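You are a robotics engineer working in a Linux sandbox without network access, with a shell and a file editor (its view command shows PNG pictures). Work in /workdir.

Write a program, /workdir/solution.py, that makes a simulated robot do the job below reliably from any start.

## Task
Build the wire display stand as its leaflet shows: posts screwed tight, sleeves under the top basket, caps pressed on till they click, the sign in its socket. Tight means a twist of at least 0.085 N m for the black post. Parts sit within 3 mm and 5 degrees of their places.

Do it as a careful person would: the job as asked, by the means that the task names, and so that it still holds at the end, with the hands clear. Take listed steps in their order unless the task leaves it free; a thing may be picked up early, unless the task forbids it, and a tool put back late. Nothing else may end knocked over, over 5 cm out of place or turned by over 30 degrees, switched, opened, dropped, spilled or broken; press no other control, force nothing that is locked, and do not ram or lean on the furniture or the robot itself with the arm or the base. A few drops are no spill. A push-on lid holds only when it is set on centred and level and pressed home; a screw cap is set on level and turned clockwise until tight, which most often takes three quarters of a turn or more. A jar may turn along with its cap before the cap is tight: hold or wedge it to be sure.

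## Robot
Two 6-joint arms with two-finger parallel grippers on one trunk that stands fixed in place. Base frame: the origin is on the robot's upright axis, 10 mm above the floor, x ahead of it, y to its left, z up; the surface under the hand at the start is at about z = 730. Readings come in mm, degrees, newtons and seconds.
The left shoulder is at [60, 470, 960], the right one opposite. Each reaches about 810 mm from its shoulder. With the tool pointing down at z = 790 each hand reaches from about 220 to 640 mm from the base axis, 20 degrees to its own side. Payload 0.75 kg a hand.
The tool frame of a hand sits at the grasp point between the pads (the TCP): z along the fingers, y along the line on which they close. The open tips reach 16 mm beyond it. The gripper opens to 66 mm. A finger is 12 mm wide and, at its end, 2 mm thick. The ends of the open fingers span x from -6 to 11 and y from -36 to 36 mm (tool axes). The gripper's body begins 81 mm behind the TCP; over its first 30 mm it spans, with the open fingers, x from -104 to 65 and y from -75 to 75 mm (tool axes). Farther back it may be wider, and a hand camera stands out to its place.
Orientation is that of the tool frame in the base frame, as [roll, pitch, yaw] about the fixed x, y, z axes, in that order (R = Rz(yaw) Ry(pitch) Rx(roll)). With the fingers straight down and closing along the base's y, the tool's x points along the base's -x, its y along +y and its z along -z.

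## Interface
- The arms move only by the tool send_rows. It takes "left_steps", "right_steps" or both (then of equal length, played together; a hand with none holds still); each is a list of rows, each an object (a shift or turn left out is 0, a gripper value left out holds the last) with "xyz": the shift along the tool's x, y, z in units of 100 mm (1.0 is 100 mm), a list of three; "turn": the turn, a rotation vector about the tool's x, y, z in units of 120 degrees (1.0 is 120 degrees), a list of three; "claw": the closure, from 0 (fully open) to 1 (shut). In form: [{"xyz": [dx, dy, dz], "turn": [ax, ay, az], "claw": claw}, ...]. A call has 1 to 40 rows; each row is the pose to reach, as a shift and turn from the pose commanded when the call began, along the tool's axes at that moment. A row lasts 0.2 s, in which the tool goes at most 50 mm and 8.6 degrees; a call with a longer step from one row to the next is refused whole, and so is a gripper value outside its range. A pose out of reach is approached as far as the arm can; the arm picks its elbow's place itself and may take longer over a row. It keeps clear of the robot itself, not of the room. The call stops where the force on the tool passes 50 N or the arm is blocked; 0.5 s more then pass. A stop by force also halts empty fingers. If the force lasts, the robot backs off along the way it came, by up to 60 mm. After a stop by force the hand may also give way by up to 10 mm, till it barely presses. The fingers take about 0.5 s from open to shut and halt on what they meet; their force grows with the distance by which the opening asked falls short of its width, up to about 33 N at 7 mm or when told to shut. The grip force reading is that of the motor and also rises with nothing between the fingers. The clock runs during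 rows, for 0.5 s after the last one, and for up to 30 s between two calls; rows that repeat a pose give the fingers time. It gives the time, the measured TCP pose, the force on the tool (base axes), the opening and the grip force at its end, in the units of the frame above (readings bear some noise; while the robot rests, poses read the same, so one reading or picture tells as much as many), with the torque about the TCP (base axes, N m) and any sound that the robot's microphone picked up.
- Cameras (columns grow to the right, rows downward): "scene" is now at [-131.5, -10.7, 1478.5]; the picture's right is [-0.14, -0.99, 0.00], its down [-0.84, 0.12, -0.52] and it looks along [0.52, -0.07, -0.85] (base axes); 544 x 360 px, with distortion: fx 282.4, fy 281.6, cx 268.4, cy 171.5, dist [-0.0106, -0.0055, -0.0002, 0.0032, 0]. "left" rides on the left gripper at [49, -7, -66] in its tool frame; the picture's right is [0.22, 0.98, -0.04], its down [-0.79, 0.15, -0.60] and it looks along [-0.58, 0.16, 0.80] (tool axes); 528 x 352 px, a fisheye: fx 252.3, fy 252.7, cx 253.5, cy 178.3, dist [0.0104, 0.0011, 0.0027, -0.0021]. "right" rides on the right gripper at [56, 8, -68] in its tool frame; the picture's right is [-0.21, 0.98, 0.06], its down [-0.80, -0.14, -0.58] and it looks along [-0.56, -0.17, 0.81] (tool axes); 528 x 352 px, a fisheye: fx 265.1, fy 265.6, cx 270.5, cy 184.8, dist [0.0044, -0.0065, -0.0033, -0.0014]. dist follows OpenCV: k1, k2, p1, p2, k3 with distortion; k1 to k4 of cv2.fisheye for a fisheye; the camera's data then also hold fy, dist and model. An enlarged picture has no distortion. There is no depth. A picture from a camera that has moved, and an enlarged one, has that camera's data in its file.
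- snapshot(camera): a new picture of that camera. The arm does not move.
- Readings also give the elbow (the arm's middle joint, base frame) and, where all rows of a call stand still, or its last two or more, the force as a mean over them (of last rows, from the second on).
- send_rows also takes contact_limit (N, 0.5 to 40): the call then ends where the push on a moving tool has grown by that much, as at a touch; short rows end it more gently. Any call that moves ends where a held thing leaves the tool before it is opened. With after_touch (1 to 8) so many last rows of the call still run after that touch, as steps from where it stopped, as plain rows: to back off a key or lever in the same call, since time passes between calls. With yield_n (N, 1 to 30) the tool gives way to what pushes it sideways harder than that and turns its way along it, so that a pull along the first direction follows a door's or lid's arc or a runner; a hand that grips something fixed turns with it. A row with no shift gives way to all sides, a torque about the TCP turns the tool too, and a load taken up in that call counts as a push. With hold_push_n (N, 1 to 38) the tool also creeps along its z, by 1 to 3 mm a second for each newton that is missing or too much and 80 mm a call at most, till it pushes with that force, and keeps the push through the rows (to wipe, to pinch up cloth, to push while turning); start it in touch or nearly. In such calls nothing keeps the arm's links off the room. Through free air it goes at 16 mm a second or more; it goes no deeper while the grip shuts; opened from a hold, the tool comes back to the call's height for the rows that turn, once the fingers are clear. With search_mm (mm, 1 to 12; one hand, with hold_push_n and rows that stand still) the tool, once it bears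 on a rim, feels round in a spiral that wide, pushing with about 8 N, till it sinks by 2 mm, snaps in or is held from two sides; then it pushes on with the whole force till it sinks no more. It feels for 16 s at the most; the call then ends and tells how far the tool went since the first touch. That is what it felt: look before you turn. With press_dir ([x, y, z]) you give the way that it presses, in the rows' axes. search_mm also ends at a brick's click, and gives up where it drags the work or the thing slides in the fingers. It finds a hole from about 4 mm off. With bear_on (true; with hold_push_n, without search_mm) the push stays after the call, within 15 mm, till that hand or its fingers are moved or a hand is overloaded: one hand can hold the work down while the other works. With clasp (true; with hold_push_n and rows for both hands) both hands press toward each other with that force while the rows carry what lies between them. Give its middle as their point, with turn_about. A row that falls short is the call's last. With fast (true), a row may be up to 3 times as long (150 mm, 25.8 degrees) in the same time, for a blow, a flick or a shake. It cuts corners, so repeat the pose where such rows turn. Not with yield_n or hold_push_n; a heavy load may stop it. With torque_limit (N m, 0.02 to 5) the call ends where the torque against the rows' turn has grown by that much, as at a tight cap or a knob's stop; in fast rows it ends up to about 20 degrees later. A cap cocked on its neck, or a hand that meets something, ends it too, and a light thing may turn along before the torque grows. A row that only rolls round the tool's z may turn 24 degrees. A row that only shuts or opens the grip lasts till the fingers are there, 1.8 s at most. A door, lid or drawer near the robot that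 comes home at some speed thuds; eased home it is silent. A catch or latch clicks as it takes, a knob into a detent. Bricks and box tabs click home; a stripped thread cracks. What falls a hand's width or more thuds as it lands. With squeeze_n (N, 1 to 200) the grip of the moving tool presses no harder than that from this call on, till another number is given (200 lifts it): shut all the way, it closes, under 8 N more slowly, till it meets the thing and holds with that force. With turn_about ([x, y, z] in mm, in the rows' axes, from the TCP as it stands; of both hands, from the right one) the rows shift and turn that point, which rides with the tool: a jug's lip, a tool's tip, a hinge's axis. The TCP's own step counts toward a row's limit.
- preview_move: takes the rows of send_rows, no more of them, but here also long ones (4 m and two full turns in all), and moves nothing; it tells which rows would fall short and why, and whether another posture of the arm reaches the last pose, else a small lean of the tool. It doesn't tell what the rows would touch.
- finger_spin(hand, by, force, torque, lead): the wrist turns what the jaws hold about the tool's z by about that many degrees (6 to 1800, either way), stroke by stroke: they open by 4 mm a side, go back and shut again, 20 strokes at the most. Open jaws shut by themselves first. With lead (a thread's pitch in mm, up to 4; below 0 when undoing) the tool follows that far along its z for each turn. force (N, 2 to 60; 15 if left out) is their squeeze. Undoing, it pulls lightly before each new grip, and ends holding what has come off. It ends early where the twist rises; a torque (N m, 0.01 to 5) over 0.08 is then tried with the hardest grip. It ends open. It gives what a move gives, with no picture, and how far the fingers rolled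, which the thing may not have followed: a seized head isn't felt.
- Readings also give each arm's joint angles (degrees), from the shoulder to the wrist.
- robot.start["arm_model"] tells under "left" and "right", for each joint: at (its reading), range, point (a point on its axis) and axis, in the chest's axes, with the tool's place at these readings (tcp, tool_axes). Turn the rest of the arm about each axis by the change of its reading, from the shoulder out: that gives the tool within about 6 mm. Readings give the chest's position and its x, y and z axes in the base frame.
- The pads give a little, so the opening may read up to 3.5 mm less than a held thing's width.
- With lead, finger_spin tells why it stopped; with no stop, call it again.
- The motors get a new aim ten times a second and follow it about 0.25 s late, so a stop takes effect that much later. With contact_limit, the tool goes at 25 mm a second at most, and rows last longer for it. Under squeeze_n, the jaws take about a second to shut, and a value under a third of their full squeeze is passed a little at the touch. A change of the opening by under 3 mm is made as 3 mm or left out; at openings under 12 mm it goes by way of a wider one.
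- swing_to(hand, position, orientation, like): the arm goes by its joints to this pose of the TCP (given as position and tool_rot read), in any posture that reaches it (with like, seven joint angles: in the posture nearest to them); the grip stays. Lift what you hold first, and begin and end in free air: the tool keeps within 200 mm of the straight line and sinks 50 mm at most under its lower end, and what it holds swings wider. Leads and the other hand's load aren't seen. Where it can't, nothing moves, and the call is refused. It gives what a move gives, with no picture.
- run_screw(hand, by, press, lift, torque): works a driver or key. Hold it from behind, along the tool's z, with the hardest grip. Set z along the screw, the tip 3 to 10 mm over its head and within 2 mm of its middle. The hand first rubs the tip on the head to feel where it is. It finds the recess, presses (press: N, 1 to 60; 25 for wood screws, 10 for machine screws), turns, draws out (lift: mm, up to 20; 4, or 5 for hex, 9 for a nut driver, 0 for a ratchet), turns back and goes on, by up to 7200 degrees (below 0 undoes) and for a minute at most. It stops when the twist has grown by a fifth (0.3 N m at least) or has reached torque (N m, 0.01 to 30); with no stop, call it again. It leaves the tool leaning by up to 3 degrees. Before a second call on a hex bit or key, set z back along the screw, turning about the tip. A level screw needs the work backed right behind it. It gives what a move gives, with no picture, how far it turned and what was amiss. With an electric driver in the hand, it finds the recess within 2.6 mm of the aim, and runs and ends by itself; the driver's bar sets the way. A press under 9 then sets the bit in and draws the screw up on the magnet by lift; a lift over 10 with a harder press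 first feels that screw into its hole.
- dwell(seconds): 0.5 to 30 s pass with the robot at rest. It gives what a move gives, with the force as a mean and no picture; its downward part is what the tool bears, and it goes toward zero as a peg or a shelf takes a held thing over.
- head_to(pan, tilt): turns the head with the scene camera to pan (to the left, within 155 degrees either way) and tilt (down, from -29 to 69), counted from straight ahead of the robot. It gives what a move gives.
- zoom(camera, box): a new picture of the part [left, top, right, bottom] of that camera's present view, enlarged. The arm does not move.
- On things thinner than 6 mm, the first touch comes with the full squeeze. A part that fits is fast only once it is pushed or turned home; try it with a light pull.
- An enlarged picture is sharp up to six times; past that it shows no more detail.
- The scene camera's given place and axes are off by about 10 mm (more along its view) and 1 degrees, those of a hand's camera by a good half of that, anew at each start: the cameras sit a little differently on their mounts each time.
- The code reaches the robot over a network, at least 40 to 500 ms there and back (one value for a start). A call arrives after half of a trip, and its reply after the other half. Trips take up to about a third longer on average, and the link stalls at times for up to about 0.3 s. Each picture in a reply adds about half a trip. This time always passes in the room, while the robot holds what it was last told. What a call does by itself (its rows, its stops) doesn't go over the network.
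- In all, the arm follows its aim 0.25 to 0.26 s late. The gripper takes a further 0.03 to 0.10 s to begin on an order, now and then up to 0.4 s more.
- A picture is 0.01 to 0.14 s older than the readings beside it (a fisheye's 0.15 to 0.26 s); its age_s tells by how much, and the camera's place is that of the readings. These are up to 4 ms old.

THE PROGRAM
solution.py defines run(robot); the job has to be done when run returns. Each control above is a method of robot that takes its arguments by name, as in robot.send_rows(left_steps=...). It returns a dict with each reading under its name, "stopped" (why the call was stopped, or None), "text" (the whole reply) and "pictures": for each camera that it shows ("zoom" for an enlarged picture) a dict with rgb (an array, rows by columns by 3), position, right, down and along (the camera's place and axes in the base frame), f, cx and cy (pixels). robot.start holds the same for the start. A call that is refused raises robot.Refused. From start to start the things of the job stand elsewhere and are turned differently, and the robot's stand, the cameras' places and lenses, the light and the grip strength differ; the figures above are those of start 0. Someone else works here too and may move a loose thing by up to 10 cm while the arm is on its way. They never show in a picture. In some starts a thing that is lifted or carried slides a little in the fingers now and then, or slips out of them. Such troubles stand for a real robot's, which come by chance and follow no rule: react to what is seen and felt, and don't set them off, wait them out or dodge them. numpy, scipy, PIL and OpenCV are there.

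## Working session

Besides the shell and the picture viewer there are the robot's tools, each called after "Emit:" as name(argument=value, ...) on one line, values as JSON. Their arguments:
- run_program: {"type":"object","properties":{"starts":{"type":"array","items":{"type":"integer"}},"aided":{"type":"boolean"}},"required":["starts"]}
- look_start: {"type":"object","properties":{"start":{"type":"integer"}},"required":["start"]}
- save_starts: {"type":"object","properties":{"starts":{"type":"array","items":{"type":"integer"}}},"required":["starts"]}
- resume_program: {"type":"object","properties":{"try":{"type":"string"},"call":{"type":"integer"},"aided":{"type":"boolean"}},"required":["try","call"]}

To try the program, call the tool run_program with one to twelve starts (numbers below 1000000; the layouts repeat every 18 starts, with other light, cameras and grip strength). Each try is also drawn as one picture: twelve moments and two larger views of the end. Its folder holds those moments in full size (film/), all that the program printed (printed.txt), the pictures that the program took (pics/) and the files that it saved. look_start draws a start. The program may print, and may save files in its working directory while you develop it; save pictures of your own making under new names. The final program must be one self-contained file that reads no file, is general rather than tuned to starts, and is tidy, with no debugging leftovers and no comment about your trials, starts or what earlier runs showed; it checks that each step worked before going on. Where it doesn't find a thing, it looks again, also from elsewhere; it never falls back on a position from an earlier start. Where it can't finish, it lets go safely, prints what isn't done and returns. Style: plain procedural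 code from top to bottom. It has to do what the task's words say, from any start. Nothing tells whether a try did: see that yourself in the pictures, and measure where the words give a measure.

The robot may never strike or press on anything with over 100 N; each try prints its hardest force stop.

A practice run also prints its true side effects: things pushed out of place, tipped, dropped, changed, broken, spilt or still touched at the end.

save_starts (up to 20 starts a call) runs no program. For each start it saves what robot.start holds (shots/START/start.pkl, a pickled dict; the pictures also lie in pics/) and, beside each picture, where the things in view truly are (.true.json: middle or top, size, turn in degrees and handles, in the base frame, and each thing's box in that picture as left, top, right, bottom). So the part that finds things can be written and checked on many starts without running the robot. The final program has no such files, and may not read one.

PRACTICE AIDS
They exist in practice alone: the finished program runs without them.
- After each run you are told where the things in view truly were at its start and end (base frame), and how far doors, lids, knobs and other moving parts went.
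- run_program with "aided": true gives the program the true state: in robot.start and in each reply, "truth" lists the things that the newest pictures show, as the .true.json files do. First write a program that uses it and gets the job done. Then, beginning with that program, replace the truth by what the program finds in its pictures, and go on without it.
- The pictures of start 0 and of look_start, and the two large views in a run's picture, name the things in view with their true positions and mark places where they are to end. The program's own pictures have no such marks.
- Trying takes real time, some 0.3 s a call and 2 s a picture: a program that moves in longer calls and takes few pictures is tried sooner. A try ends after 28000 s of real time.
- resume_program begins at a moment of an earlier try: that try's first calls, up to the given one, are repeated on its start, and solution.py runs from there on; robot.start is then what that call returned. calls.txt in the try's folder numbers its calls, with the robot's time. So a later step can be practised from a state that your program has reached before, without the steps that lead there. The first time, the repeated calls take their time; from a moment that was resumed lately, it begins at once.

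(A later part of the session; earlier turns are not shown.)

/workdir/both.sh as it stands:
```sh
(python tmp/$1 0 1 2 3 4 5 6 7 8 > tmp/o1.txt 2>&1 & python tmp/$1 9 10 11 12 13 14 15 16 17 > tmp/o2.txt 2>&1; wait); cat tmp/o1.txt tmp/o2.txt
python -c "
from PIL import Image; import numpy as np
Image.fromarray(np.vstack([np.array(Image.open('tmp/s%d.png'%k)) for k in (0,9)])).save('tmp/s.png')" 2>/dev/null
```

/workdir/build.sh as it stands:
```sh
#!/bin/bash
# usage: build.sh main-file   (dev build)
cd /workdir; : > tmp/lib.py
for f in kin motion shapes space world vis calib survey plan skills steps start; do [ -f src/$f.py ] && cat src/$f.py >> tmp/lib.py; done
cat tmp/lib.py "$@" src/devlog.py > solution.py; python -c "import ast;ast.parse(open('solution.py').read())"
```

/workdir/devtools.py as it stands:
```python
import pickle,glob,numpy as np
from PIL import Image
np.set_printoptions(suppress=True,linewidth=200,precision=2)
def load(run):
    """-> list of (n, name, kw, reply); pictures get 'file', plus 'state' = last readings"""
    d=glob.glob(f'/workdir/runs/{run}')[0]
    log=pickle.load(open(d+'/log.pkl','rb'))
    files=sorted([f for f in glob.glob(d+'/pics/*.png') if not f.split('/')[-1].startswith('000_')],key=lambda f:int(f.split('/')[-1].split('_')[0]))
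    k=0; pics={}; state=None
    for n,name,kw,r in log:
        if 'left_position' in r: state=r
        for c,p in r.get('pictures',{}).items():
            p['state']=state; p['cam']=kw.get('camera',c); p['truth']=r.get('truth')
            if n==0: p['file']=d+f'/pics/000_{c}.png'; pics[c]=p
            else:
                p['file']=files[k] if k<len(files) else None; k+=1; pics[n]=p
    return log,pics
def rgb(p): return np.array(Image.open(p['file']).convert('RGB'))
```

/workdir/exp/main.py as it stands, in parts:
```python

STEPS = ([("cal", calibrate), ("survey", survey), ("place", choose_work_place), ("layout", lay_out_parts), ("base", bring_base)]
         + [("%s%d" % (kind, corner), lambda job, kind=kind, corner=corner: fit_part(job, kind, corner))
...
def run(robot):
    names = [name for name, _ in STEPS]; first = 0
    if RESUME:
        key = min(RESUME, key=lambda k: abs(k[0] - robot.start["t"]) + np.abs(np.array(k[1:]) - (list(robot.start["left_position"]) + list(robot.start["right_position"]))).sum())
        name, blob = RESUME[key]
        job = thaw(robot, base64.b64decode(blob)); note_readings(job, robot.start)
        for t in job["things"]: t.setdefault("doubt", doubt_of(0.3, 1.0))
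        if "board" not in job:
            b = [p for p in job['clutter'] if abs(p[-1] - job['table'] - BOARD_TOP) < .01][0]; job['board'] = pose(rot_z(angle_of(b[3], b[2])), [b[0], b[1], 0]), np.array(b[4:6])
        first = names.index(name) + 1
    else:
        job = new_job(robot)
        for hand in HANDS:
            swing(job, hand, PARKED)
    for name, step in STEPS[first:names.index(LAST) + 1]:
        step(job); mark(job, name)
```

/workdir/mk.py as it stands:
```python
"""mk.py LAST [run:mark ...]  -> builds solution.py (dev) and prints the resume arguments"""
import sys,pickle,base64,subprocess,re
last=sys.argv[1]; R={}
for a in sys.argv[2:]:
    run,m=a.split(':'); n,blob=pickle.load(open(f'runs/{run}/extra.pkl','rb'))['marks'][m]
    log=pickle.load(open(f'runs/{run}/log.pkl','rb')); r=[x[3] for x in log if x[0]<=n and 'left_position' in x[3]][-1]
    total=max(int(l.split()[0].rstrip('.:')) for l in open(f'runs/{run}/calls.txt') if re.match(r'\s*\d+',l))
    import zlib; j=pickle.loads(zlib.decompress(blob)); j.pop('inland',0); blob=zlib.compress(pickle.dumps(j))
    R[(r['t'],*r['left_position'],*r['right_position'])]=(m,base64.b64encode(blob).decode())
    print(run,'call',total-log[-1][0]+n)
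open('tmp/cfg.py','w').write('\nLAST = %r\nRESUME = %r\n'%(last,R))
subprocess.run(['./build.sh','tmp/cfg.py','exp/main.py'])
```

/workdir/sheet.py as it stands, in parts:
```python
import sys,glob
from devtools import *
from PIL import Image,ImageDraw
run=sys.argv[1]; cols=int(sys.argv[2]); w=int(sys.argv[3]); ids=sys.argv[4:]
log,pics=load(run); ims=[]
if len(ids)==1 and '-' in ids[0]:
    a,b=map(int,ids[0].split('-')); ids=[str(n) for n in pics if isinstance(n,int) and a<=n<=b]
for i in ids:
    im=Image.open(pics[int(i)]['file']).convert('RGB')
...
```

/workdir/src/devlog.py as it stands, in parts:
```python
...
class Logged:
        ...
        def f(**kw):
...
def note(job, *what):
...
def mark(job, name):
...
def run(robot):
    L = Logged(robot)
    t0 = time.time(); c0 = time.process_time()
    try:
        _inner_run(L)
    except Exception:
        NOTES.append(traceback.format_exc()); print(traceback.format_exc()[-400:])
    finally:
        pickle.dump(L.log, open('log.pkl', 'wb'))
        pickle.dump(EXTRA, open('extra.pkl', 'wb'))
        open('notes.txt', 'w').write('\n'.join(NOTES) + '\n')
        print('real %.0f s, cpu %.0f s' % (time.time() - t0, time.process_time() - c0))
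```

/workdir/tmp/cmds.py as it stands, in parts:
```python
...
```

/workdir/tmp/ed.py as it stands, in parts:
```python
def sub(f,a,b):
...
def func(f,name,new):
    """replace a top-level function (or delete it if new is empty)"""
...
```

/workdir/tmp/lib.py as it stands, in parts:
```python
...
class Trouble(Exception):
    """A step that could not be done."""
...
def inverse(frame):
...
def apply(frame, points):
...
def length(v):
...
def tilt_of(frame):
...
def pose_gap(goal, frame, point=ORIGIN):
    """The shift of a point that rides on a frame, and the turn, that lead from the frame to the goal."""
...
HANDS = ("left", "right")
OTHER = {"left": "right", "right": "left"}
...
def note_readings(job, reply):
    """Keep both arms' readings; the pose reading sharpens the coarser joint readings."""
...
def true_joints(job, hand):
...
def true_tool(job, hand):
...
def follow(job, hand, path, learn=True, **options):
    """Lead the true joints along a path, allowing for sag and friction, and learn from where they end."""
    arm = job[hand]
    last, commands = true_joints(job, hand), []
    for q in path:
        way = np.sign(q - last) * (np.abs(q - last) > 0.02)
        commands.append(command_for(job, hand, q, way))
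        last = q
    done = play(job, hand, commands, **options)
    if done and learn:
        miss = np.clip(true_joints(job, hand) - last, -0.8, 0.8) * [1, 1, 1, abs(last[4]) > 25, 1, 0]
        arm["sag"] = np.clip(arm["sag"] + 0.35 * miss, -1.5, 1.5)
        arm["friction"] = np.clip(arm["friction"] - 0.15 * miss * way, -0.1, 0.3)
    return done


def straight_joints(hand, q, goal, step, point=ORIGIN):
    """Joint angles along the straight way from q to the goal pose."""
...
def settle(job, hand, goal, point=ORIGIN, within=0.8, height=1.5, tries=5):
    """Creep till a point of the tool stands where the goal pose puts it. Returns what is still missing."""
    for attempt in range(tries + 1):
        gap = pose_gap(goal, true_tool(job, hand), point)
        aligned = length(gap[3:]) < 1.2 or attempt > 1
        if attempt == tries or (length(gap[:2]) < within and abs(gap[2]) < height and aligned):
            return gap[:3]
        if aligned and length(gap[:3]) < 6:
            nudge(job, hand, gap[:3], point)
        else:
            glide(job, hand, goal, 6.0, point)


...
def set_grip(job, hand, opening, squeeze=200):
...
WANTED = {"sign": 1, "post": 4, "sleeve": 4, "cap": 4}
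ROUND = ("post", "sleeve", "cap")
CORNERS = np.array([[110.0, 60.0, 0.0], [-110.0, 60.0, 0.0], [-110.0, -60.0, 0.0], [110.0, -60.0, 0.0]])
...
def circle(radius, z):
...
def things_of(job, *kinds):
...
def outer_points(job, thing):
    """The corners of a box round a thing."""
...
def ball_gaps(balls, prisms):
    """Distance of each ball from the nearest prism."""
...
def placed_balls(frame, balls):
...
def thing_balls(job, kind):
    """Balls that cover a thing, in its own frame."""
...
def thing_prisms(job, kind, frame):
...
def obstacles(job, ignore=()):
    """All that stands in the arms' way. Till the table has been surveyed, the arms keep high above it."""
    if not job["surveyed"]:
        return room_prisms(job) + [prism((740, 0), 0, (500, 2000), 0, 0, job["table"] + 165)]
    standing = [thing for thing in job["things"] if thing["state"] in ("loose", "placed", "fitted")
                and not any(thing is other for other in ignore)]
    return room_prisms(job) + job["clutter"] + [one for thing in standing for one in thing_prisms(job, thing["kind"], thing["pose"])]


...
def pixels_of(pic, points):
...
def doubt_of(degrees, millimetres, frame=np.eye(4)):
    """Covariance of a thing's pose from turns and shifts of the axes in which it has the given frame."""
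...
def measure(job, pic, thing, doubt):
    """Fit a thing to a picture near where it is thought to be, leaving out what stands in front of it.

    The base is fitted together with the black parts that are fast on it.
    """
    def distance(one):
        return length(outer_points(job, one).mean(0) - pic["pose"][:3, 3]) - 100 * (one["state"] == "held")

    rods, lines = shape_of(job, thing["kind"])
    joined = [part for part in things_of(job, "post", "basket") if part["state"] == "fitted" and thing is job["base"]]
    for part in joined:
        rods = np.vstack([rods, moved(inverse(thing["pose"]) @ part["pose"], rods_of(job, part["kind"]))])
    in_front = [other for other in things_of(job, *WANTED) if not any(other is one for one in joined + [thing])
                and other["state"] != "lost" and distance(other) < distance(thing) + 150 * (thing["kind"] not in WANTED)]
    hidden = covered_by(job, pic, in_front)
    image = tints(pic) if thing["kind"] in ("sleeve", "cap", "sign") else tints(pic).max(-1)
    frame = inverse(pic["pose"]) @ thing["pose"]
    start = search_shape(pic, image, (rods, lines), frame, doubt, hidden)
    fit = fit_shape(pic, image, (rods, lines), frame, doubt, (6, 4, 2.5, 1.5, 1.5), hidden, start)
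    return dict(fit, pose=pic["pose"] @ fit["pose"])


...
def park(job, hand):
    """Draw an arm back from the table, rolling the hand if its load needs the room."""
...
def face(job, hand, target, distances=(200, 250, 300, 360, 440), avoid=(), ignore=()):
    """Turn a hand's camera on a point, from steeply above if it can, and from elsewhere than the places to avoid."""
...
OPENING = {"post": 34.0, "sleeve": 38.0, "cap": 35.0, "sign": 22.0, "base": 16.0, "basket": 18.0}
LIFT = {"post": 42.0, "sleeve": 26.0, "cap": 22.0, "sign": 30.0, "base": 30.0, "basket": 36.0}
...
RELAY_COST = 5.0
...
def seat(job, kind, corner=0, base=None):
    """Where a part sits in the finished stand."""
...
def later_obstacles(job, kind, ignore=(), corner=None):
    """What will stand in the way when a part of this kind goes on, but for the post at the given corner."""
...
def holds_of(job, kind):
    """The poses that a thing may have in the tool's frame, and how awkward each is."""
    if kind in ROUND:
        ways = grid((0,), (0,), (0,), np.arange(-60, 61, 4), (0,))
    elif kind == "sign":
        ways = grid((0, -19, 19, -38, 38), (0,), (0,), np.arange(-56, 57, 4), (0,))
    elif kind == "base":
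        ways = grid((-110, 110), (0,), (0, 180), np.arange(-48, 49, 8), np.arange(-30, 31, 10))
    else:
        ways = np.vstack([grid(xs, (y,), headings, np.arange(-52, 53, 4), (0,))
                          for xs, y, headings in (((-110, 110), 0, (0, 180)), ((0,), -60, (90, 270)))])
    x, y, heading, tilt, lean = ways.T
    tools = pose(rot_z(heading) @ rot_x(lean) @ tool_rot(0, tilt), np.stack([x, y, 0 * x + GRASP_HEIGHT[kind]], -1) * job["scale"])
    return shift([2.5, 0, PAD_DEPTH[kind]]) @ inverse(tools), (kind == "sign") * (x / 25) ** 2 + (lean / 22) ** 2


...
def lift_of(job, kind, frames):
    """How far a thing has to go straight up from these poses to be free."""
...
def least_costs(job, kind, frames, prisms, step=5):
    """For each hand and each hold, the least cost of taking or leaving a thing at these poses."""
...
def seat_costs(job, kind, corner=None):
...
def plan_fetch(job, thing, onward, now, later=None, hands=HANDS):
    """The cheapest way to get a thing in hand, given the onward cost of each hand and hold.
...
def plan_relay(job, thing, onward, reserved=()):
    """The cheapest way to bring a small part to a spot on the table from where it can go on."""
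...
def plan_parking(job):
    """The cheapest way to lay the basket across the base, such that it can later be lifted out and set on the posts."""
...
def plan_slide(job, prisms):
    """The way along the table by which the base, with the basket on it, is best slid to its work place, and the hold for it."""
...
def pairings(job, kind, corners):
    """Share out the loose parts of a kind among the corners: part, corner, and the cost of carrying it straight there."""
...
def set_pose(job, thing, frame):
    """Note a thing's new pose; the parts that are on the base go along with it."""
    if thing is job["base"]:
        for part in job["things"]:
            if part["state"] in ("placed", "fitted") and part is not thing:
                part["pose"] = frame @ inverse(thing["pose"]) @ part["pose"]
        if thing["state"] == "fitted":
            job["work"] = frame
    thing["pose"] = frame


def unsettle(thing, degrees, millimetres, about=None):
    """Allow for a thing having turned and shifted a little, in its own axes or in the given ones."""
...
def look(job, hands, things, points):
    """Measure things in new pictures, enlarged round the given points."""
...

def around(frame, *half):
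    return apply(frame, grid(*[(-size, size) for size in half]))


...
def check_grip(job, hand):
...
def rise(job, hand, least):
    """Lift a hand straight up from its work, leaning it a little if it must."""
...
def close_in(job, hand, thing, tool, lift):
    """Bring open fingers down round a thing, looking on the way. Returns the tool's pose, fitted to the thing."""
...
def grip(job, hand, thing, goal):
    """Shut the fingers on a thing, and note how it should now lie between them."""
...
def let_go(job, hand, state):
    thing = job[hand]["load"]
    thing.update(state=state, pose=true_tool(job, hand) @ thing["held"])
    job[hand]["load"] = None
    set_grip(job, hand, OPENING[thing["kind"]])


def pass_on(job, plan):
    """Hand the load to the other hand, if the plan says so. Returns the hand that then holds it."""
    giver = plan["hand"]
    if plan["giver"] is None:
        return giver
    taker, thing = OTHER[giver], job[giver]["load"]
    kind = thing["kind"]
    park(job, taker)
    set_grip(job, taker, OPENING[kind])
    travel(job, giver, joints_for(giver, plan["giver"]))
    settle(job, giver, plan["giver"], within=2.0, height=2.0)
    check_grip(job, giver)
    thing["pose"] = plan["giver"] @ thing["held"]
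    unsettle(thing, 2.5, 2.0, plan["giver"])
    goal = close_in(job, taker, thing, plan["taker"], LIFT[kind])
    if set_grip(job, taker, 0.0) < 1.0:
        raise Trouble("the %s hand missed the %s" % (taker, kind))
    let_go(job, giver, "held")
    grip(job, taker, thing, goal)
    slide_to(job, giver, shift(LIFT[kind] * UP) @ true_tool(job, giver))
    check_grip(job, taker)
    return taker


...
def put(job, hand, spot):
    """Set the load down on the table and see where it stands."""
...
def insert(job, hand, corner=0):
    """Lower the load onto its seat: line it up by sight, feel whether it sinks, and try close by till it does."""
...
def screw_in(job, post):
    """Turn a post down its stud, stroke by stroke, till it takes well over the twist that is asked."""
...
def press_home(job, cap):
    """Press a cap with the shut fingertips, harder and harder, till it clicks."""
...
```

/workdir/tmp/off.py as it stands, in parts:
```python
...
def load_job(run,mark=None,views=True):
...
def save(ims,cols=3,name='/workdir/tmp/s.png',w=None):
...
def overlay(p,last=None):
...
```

```bash
cd /workdir/tmp && cat > ../src/steps.py <<'E'


# ---------------------------------------------------------------- the steps of the job

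CORNER_ORDER = (0, 3, 1, 2)


def relay(job, thing, plan):
    if plan["cost"] == np.inf:
        raise Trouble("no hand can move the %s as it has to" % thing["kind"])
    take(job, plan["hand"], thing, plan["tool"])
    put(job, plan["hand"], plan["spot"])


def park_basket(job):
    """The basket lies where the hands reach best, so it is laid across the base till its turn comes."""
    relay(job, job["basket"], plan_parking(job))
    job["basket"]["state"] = "parked"
    job["parking"] = inverse(job["base"]["pose"]) @ job["basket"]["pose"]


def clear_way(job):
    """Move the small parts that the base would meet on its way or cover at its work place."""
    path = plan_slide(job, obstacles(job, things_of(job, "base", "basket", "sleeve", "cap")))["path"]
    swept = [one for frame in path[::2] for one in thing_prisms(job, "basket", frame)]
    for kind in ("sleeve", "cap"):
        for part, corner, _ in pairings(job, kind, CORNER_ORDER):
            now, later = (least_costs(job, kind, part["pose"], prisms).min()
                          for prisms in (obstacles(job, [part]), later_obstacles(job, kind, [part])))
            if later > now + RELAY_COST or ball_gaps(placed_balls(part["pose"], thing_balls(job, kind)), swept).min() < 8:
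                note(job, "clear", kind, part["pose"][:3, 3])  #dev
                relay(job, part, plan_relay(job, part, seat_costs(job, kind, corner), swept))


def slide_base(job):
    """Slide the base to its work place; at that reach it is too heavy to lift."""
    base, basket = job["base"], job["basket"]
    plan = plan_slide(job, obstacles(job, [base, basket]))
    if plan["cost"] == np.inf:
        raise Trouble("the base cannot be slid to its work place")
    hand = plan["hand"]
    take_hold(job, hand, base, plan["tool"])
    joints = [true_joints(job, hand)]
    for tool in plan["path"][1:] @ inverse(base["held"]):
        tool[2, 3] = true_tool(job, hand)[2, 3] + 1.0
        joints += straight_joints(hand, joints[-1], tool, 8.0)
    if not follow(job, hand, joints[1:], learn=False):
        raise Trouble("the base is stuck")
    settle(job, hand, tool, within=2.0, height=3.0)
    check_grip(job, hand)
    let_go(job, hand, "loose")
    rise(job, hand, LIFT["base"])
    unsettle(base, (0.3, 0.3, 3.0), (4, 6, 2))
    basket["doubt"] = doubt_of((1.0, 1.0, 3.0), (6, 5, 2))
    if not inspect(job, hand, [base, basket]):
        raise Trouble("the base is not where it was slid to")
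    note(job, "slid", pose_gap(job["work"], base["pose"]), pose_gap(base["pose"] @ job["parking"], basket["pose"]))  #dev
    if length(apply(base["pose"], CORNERS) - apply(job["work"], CORNERS)).max() > 12:
        raise Trouble("the base has not come to its work place")
    base["state"] = "fitted"
    job.update(work=base["pose"], parking=inverse(base["pose"]) @ basket["pose"])


def lay_out_parts(job):
    """Move the small parts that could not be carried to the stand from where they are."""
    for kind in ("sleeve", "cap"):
        for part, corner, cost in pairings(job, kind, CORNER_ORDER):
            if cost > 1.5 * RELAY_COST:
                plan = plan_relay(job, part, seat_costs(job, kind, corner))
                note(job, "lay out", kind, corner, cost, plan["cost"])  #dev
                if plan["cost"] < cost - 2:
                    relay(job, part, plan)


def fetch(job, kind, corner):
    """Get a part for this corner in hand, by way of a spot on the table or the other hand if need be."""
    if kind in ROUND:
        done = [part["corner"] for part in things_of(job, kind) if part["state"] == "fitted"]
        thing = next(part for part, k, _ in pairings(job, kind, [k for k in CORNER_ORDER if k not in done]) if k == corner)
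    else:
        thing = things_of(job, kind)[0]
    onward = seat_costs(job, kind, corner if kind in ROUND else None)
    for _ in range(3):
        now = obstacles(job, [thing])
        plan = plan_fetch(job, thing, onward, now, now if kind == "sign" else None)
        note(job, "fetch", kind, corner, plan["hand"], plan["cost"], 180 - tilt_of(plan["tool"]))  #dev
        if plan["cost"] < np.inf:
            take(job, plan["hand"], thing, plan["tool"])
            pass_on(job, plan)
            return
        if kind not in ("sleeve", "cap"):
            break
        relay(job, thing, plan_relay(job, thing, onward))
    raise Trouble("no hand can bring the %s to the stand" % kind)


def in_state(job, kind, state):
    return [thing for thing in things_of(job, kind) if thing["state"] == state]


def fit_part(job, kind, corner=0):
    if not in_state(job, kind, "placed"):
        if not in_state(job, kind, "held"):
            fetch(job, kind, corner)
            mark(job, "has-%s%d" % (kind, corner))  #dev
        insert(job, next(hand for hand in HANDS if job[hand]["load"]), corner)
        mark(job, "on-%s%d" % (kind, corner))  #dev
    thing = in_state(job, kind, "placed")[0]
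    if kind == "post":
        screw_in(job, thing)
    if kind == "cap":
        press_home(job, thing)
    thing.update(state="fitted", pose=seat(job, kind, corner))
E
cat > e.py <<'E'
from ed import *
func('skills','take','''
def take_hold(job, hand, thing, tool):
    park(job, OTHER[hand])
    set_grip(job, hand, OPENING[thing["kind"]])
    unsettle(thing, (2.5, 2.5, 1.5) if thing["kind"] in WANTED else (0.5, 0.5, 1.0), (3, 3, 1.5))
    grip(job, hand, thing, close_in(job, hand, thing, tool, lift_of(job, thing["kind"], thing["pose"])))


def take(job, hand, thing, tool):
    lift = lift_of(job, thing["kind"], thing["pose"])
    take_hold(job, hand, thing, tool)
    rise(job, hand, lift)
    check_grip(job, hand)
''')
sub('skills','''    thing.update(state=state, pose=true_tool(job, hand) @ thing["held"])
''','''    set_pose(job, thing, true_tool(job, hand) @ thing["held"])
    thing["state"] = state
''')
sub('skills','in ("placed", "fitted") and','in ("parked", "placed", "fitted") and')
sub('world','in ("loose", "placed", "fitted")','not in ("held", "lost")')
sub('skills','def around(','''def inspect(job, hand, things):
    """Turn a hand's camera on some things and measure them. Tells whether all were seen."""
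    points = np.vstack([outer_points(job, thing) for thing in things])
    face(job, hand, points.mean(0), np.array([130, 170, 220, 300]) + length(np.ptp(points, axis=0)) / 3, ignore=things)
    return look(job, [hand], things, points).all()


def around(''')
sub('vis','things_of(job, *WANTED) if not any','things_of(job, "basket", *WANTED) if not any')
sub('skills','''    """Hand the load to the other hand, if the plan says so. Returns the hand that then holds it."""''','''    """Hand the load to the other hand, if the plan says so."""''')
sub('skills','        return giver\n','        return\n')
sub('skills','    return taker\n','')
E
python e.py; cd ..; python - <<'E'
s=open('exp/main.py').read()
s=s.replace('("layout", lay_out_parts), ("base", bring_base)','("park", park_basket), ("clear", clear_way), ("base", slide_base), ("layout", lay_out_parts)')
s=s.replace('first = names.index(name) + 1','first = names.index(name.split("-")[-1]) + ("-" not in name)')
open('exp/main.py','w').write(s)
E
python mk.py post0 022_start10:survey 022_start11:survey 022_start16:survey 022_start17:survey
```

```text
022_start10 call 163
022_start11 call 139
022_start16 call 132
022_start17 call 194
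```

Emit:
resume_program(try="022_start10", call=163, aided=true)

```text
start 10: the program ran to its end; ended at 212 s after 14 calls; force stops 0; side effects: rack basket is still touched; picture: runs/026_start10/film.png
truly, at the start (base frame, mm): stand base middle [595.0, 23.0, 770.0], turned -90.0 degrees; top basket middle [415.0, 7.0, 750.0], turned -85.0 degrees; price sign middle [561.0, -214.0, 779.0], turned -81.0 degrees; tapered sleeve middle [649.0, -133.0, 751.0], turned 158.0 degrees; tapered sleeve middle [674.0, -209.0, 751.0], turned -18.0 degrees; tapered sleeve middle [545.0, -306.0, 751.0], turned 118.0 degrees; tapered sleeve middle [482.0, -254.0, 754.0], turned 50.0 degrees; black post middle [462.0, 270.0, 815.0], turned 25.0 degrees; post cap middle [444.0, -229.0, 750.0], turned 56.0 degrees; black post middle [512.0, 250.0, 815.0], turned 102.0 degrees; post cap middle [347.0, -248.0, 746.0], turned 101.0 degrees; black post middle [561.0, 230.0, 815.0], turned -110.0 degrees; post cap middle [483.0, -144.0, 746.0], turned 95.0 degrees; black post middle [611.0, 210.0, 815.0], turned 105.0 degrees; post cap middle [658.0, -256.0, 746.0], turned -144.0 degrees; post holder middle [536.0, 240.0, 753.0], turned -112.0 degrees
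truly, at the end (base frame, mm): stand base middle [595.0, 23.0, 770.0], turned -90.0 degrees; top basket middle [422.0, -2.0, 750.0], turned -86.0 degrees; price sign middle [561.0, -214.0, 779.0], turned -81.0 degrees; tapered sleeve middle [649.0, -133.0, 751.0], turned 158.0 degrees; tapered sleeve middle [674.0, -209.0, 751.0], turned -18.0 degrees; tapered sleeve middle [545.0, -306.0, 751.0], turned 118.0 degrees; tapered sleeve middle [482.0, -254.0, 754.0], turned 50.0 degrees; black post middle [462.0, 270.0, 815.0], turned 25.0 degrees; post cap middle [444.0, -229.0, 750.0], turned 56.0 degrees; black post middle [512.0, 250.0, 815.0], turned 102.0 degrees; post cap middle [347.0, -248.0, 746.0], turned 101.0 degrees; black post middle [561.0, 230.0, 815.0], turned -110.0 degrees; post cap middle [483.0, -144.0, 746.0], turned 95.0 degrees; black post middle [611.0, 210.0, 815.0], turned 105.0 degrees; post cap middle [658.0, -256.0, 746.0], turned -144.0 degrees; post holder middle [536.0, 240.0, 753.0], turned -112.0 degrees
   grip(job, hand, thing, close_in(job, hand, thing, tool, lift_of(job, thing["kind"], thing["pose"])))
                           ~~~~~~~~^^^^^^^^^^^^^^^^^^^^^^^^^^^^^^^^^^^^^^^^^^^^^^^^^^^^^^^^^^^^^^^^^^^^
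  File "solution.py", line 1781, in close_in
    raise Trouble("the %s hand does not get round the %s" % (hand, thing["kind"]))
<run_path>.Trouble: the left hand does not get round the basket

real 21 s, cpu 2 s
```

```bash
cd /workdir && cat runs/026_start10/notes.txt
```

```text
0 MARK place
5   fit 5 basket 0.92 831 [-0.02 -0.09 -0.05] [ 0.09  0.   -0.01]
8   fit 8 basket 0.91 765 [-0.11 -0.01  0.1 ] [-0.    0.29 -0.15]
14 close in basket [ -7.13   7.77 -18.48]
Traceback (most recent call last):
  File "solution.py", line 2257, in run
    _inner_run(L)
    ~~~~~~~~~~^^^
  File "solution.py", line 2209, in run
    step(job); mark(job, name)
    ~~~~^^^^^
  File "solution.py", line 2070, in park_basket
    relay(job, job["basket"], plan_parking(job))
    ~~~~~^^^^^^^^^^^^^^^^^^^^^^^^^^^^^^^^^^^^^^^
  File "solution.py", line 2064, in relay
    take(job, plan["hand"], thing, plan["tool"])
    ~~~~^^^^^^^^^^^^^^^^^^^^^^^^^^^^^^^^^^^^^^^^
  File "solution.py", line 1806, in take
    take_hold(job, hand, thing, tool)
    ~~~~~~~~~^^^^^^^^^^^^^^^^^^^^^^^^
  File "solution.py", line 1801, in take_hold
    grip(job, hand, thing, close_in(job, hand, thing, tool, lift_of(job, thing["kind"], thing["pose"])))
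                           ~~~~~~~~^^^^^^^^^^^^^^^^^^^^^^^^^^^^^^^^^^^^^^^^^^^^^^^^^^^^^^^^^^^^^^^^^^^^
  File "solution.py", line 1781, in close_in
    raise Trouble("the %s hand does not get round the %s" % (hand, thing["kind"]))
<run_path>.Trouble: the left hand does not get round the basket
```

```bash
cd /workdir && sed -i 's/print(traceback.format_exc()\[-400:\])/print(traceback.format_exc().splitlines()[-1])/; s/NOTES.append(traceback.format_exc())/NOTES.append(" > ".join(f.name + ":" + str(f.lineno) for f in traceback.extract_tb(__import__("sys").exc_info()[2])[2:]) + " " + traceback.format_exc().splitlines()[-1])/' src/devlog.py; cd tmp; python cmds.py 026_start10 0 14; cd ..; python sheet.py 026_start10 2 528 5 8
```

```text
2 l [ 42.1  25.   92.8  16.8  41.1 101.5] q-cmd [-0.14  1.92 -0.01 -0.18  0.27 -0.4 ] p-cmd [ -1.34   3.27 -17.95] F [7.3, -6.4, -0.6] g [6.94 3.27] 
3 l [ 40.7  29.7  98.4  24.1  37.5 112.4] q-cmd [ 0.11  0.31 -0.23 -0.52  0.41 -0.36] p-cmd [-1.62  0.27 -2.69] F [0.1, -1.1, 4.0] g [6.91 2.84] 
6 l [ 40.8  33.8  99.3  27.5  33.1 108.5] q-cmd [ 0.11  0.28  0.08 -0.39  0.09  0.37] p-cmd [-1.12  1.05 -2.43] F [1.3, -1.1, 4.0] g [7.04 2.64] 
9 l [ 40.7  36.4  98.3  32.3  29.8 104. ] q-cmd [ 0.04 -1.45  0.06  0.53  0.31  0.24] p-cmd [ 2.19 -3.64 12.85] F [-7.7, 6.9, 23.9] g [7.19 2.6 ] 
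10 l [ 40.7  36.3  98.4  32.3  29.6 104.4] q-cmd [ 0.03 -1.95 -0.87  0.93  0.18  0.45] p-cmd [ 8.29 -9.96 21.18] F [-1.2, 0.5, 27.9] g [7.19 2.61] 
11 l [ 40.7  36.3  98.5  32.3  29.5 104.3] q-cmd [ 0.05 -2.35 -1.1   1.33 -0.15  0.57] p-cmd [ 11.47 -13.31  26.38] F [-0.6, 0.4, 31.8] g [7.18 2.6 ] 
12 l [ 40.8  36.3  98.5  32.3  29.5 104.2] q-cmd [ 0.17 -2.68 -1.38  1.72 -0.37  0.48] p-cmd [ 14.18 -16.4   30.77] F [0.0, 0.3, 34.1] g [7.18 2.6 ] 
13 l [ 40.8  36.3  98.5  32.   29.4 104.5] q-cmd [ 0.2  -2.96 -1.66  1.83 -0.54  0.77] p-cmd [ 16.37 -19.36  34.55] F [1.4, -0.7, 37.8] g [7.18 2.6 ] 
14 l [ 40.8  36.3  98.5  32.   29.4 104.6] q-cmd [ 0.36 -3.24 -1.94  2.04 -0.66  0.87] p-cmd [ 17.85 -22.32  37.79] F [5.0, -6.3, 35.4] g [7.18 2.6 ] 
```

View /workdir/tmp/s.png

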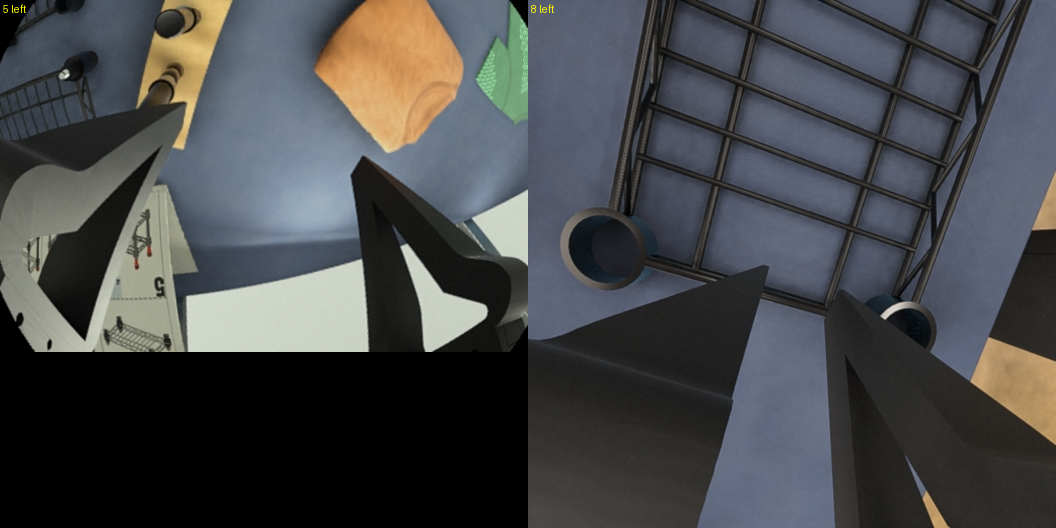

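```bash
cd /workdir && cat devtools.py; ls runs/026_start10/pics runs/025_start10/pics runs/023_start10/pics
```

```text
import pickle,glob,numpy as np
from PIL import Image
np.set_printoptions(suppress=True,linewidth=200,precision=2)
def load(run):
    """-> list of (n, name, kw, reply); pictures get 'file', plus 'state' = last readings"""
    d=glob.glob(f'/workdir/runs/{run}')[0]
    log=pickle.load(open(d+'/log.pkl','rb'))
    files=sorted([f for f in glob.glob(d+'/pics/*.png') if not f.split('/')[-1].startswith('000_')],key=lambda f:int(f.split('/')[-1].split('_')[0]))
    k=0; pics={}; state=None
    for n,name,kw,r in log:
        if 'left_position' in r: state=r
        for c,p in r.get('pictures',{}).items():
            p['state']=state; p['cam']=kw.get('camera',c); p['truth']=r.get('truth')
            if n==0: p['file']=d+f'/pics/000_{c}.png'; pics[c]=p
            else:
                p['file']=files[k] if k<len(files) else None; k+=1; pics[n]=p
    return log,pics
def rgb(p): return np.array(Image.open(p['file']).convert('RGB'))
runs/023_start10/pics:
192_left.json
192_left.png
199_zoom.json
199_zoom.png
202_zoom.json
202_zoom.png
214_zoom.json
214_zoom.png
217_zoom.json
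217_zoom.png

runs/025_start10/pics:
193_left.json
193_left.png
199_zoom.json
199_zoom.png
203_zoom.json
203_zoom.png

runs/026_start10/pics:
193_left.json
193_left.png
198_zoom.json
198_zoom.png
202_zoom.json
202_zoom.png
```

```bash
cd /workdir && python - <<'E'
s=open('devtools.py').read()
s=s.replace("k=0; pics={}","k=len(files)-sum(len(r.get('pictures',{})) for n,_,_,r in log if n); k=max(k,0); pics={}")
open('devtools.py','w').write(s)
E
cd tmp; cat > t8.py <<'E'
from off import *
job=load_job('026_start10','place',False); p=plan_parking(job); B=job['basket']; h='left'
print(inverse(B['pose'])@p['tool'], job[h]['mount'], job[h]['told_mount'][:3,3], job[h]['errors'])
ims=[]
for n in (5,8):
    pic=job['pic'](n); f=measure(job,pic,B,doubt_of(1,3)); im=overlay(pic)
    print(n,(inverse(f['pose'])@pic['tool'])[:3,3],pic['width'])
    for s in (1,-1):
        for x in (-3,8): cv2.circle(im,tuple(pixels_of(pic,apply(pic['tool'],[x,s*pic['width']/2,16])).astype(int)),3,(255,0,0),-1)
    ims.append(im)
save(ims,2)
for n,name,kw,r in job['log']:
    if 'left_position' in r and n>=6: note_readings(job,r); print(n,(inverse(B['pose'])@true_tool(job,h))[:3,3],r['left_width'])
E
python t8.py
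```

```text
[[   0.91   -0.      0.41 -108.12]
 [  -0.     -1.     -0.      0.  ]
 [   0.41    0.     -0.91   19.03]
 [   0.      0.      0.      1.  ]] [[  0.33  -0.75  -0.57  47.41]
 [  0.94   0.25   0.22 -18.77]
 [ -0.02  -0.61   0.79 -66.67]
 [  0.     0.     0.     1.  ]] [ 48.61 -13.21 -62.46] [-1.44 -0.77  0.8   3.78  0.56  1.52  0.    0.04 -0.05 -0.23 -0.42 -0.05  0.01 -0.02 -0.01  0.02  0.02 -0.05]
5 [-108.12   -0.73   84.08] 18.1
8 [-108.6    -0.64   51.02] 18.1
6 [-108.56   -0.58   50.41] 18.1
7 [-108.53   -0.57   50.35] 18.1
9 [-99.23   7.16  37.73] 18.7
10 [-99.19   7.06  37.63] 18.6
11 [-99.21   6.89  37.6 ] 18.1
12 [-99.19   6.67  37.59] 17.9
13 [-99.18   6.68  37.52] 17.8
14 [-99.53   6.54  37.15] 17.9
```

View /workdir/tmp/s.png

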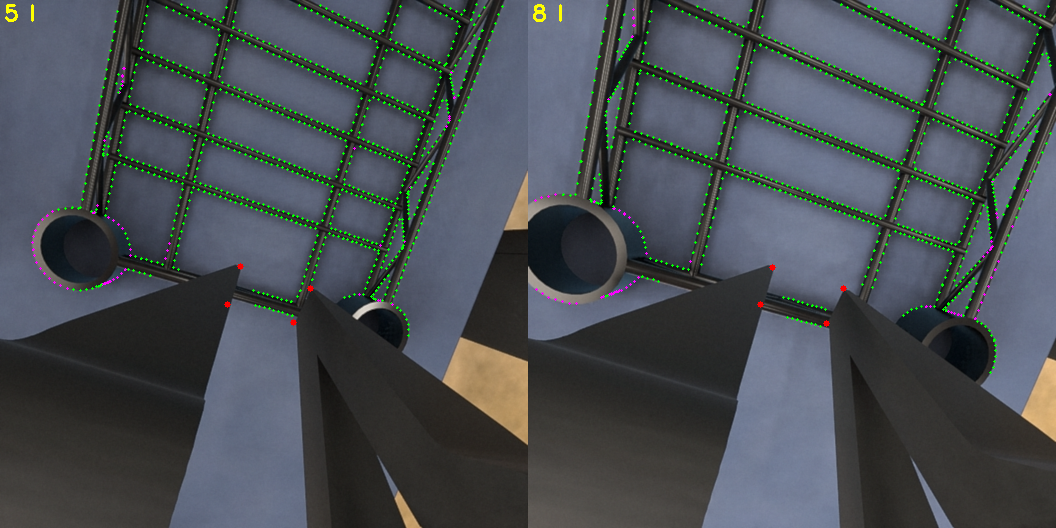

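```bash
cd /workdir/tmp && cat > e.py <<'E'
from ed import *
sub('plan','(0,), (0, 180), np.arange(-48','(0,), (90, 270), np.arange(-48')
sub('plan','(((-110, 110), 0, (0, 180)), ((0,), -60, (90, 270)))','(((-110, 110), 0, (90, 270)), ((0,), -60, (0, 180)))')
sub('motion','''        if attempt == tries or (length(gap[:2]) < within and abs(gap[2]) < height and aligned):''','''        if attempt == tries or job[hand]["force"][2] > 15 or (length(gap[:2]) < within and abs(gap[2]) < height and aligned):''')
sub('motion','if done and learn:','if done and learn and abs(arm["force"][2]) < 12:')
E
python e.py; cd ..; ./build.sh;  ./both.sh t7.py
```

```text
0 [426.  44.] -105.0 0.0 sign r6/36 park l3/12 10.2 10.9 slide r8/42 inf*:l4/36 sleeve inf:-- 2 3 5 cap 3 2 1 1 post 0 0 2 0 basket l1/0 9.2 7s
1 [414.  44.] -95.0 0.0 sign -- park l6/12 10.7 11.4 slide l3/24 inf*:l1/4 sleeve 8:r13/48 2 0 2 cap 1 inf:r9/12 1 5 post 0 0 2 0 basket l1/0 9.6 15s
2 [408. 194.] -95.0 0.0 sign l6/40 park l3/23 10.5 10.8 slide l1/8 4*:l0/0 sleeve 1 0 1 3 cap 6 4 inf:-- 1 post 0 0 0 basket l0/0 7.0 8s
3 [372.  44.] -90.0 0.0 sign r3/32 park l2/12 9.1 10.6 slide l1/12 sleeve 6 3 1 1 cap 3 1 6 1 post 1 0 0 0 basket l1/4 9.3 6s
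4 [366.   2.] -90.0 0.0 sign r1/20 park l7/15 10.2 11.2 slide l1/12 sleeve 3 1 0 1 cap 1 3 1 2 post 0 1 3 0 basket r3/4 10.0 7s
5 [384. -10.] -95.0 0.0 sign r1/20 park r8/3 11.0 11.5 slide r1/18 1*:r1/8 sleeve 0 1 4 1 cap 4 5 3 1 post 0 0 3 1 basket r1/0 10.2 9s
6 [420.  62.] -110.0 0.0 sign r3/32 park l7/28 10.2 11.2 slide l3/8 inf*:l1/0 sleeve 4 0 7 4 cap 0 3 1 2 post 0 0 0 1 basket l2/20 8.5 7s
7 [402.  20.] -90.0 0.0 sign r3/32 park l3/15 10.5 10.9 slide l1/10 sleeve 6 1 2 2 cap 5 4 1 1 post 3 1 0 0 basket l1/4 9.9 4s
8 there is no place for the base where the hands reach all its corners 5s
9 [378.  38.] -90.0 0.0 sign r3/32 park l5/19 9.9 10.9 slide l2/10 inf*:l1/8 sleeve 2 7 1 2 cap 1 2 0 4 post 0 0 1 0 basket l2/0 9.5 8s
10 [402.   2.] -95.0 0.0 sign r2/28 park l7/15 10.6 11.5 slide l1/16 sleeve 5 2 0 2 cap 1 3 4 3 post 0 1 3 0 basket l1/0 10.2 7s
11 [408.   2.] -95.0 0.0 sign r2/28 park l13/15 11.3 11.9 slide l1/10 sleeve 1 2 4 1 cap 8:-- 2 1 2 post 0 1 4 0 basket l1/0 10.3 10s
12 [402.  92.] -115.0 0.0 sign r5/32 park l2/16 10.7 10.6 slide l2/16 inf*:l0/0 sleeve 6 3 0 2 cap 1 inf:l1/0 inf:r1/4 2 post 0 0 0 0 basket l1/8 8.0 14s
13 [414. 188.] -95.0 0.0 sign -- park l2/12 9.9 10.7 slide l4/12 sleeve 2 2 4 1 cap 2 4 1 9:r1/0 post 0 0 0 0 basket l1/3 6.9 12s
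14 [426.  32.] -100.0 0.0 sign r>13/32 park l5/12 10.3 11.2 slide l2/18 9*:l1/16 sleeve 0 5 2 4 cap 1 3 5 inf:r7/19 post 0 0 0 3 basket l1/3 9.3 12s
15 [366.  56.] -85.0 0.0 sign r5/40 park l5/23 10.8 10.7 slide l4/25 8*:l4/28 sleeve 0 6 3 1 cap 4 1 0 6 post 1 0 0 0 basket l1/16 10.4 11s
16 [384.  26.] -90.0 0.0 sign r3/28 park r5/28 10.0 11.0 slide r1/10 sleeve 1 5 2 0 cap 7 2 1 1 post 0 0 0 2 basket r1/8 10.4 6s
17 [396.  32.] -95.0 0.0 sign r3/32 park l4/15 9.9 11.0 slide l0/8 sleeve 1 6 4 2 cap 1 7 3 2 post 0 0 0 2 basket r1/12 10.6 5s
```

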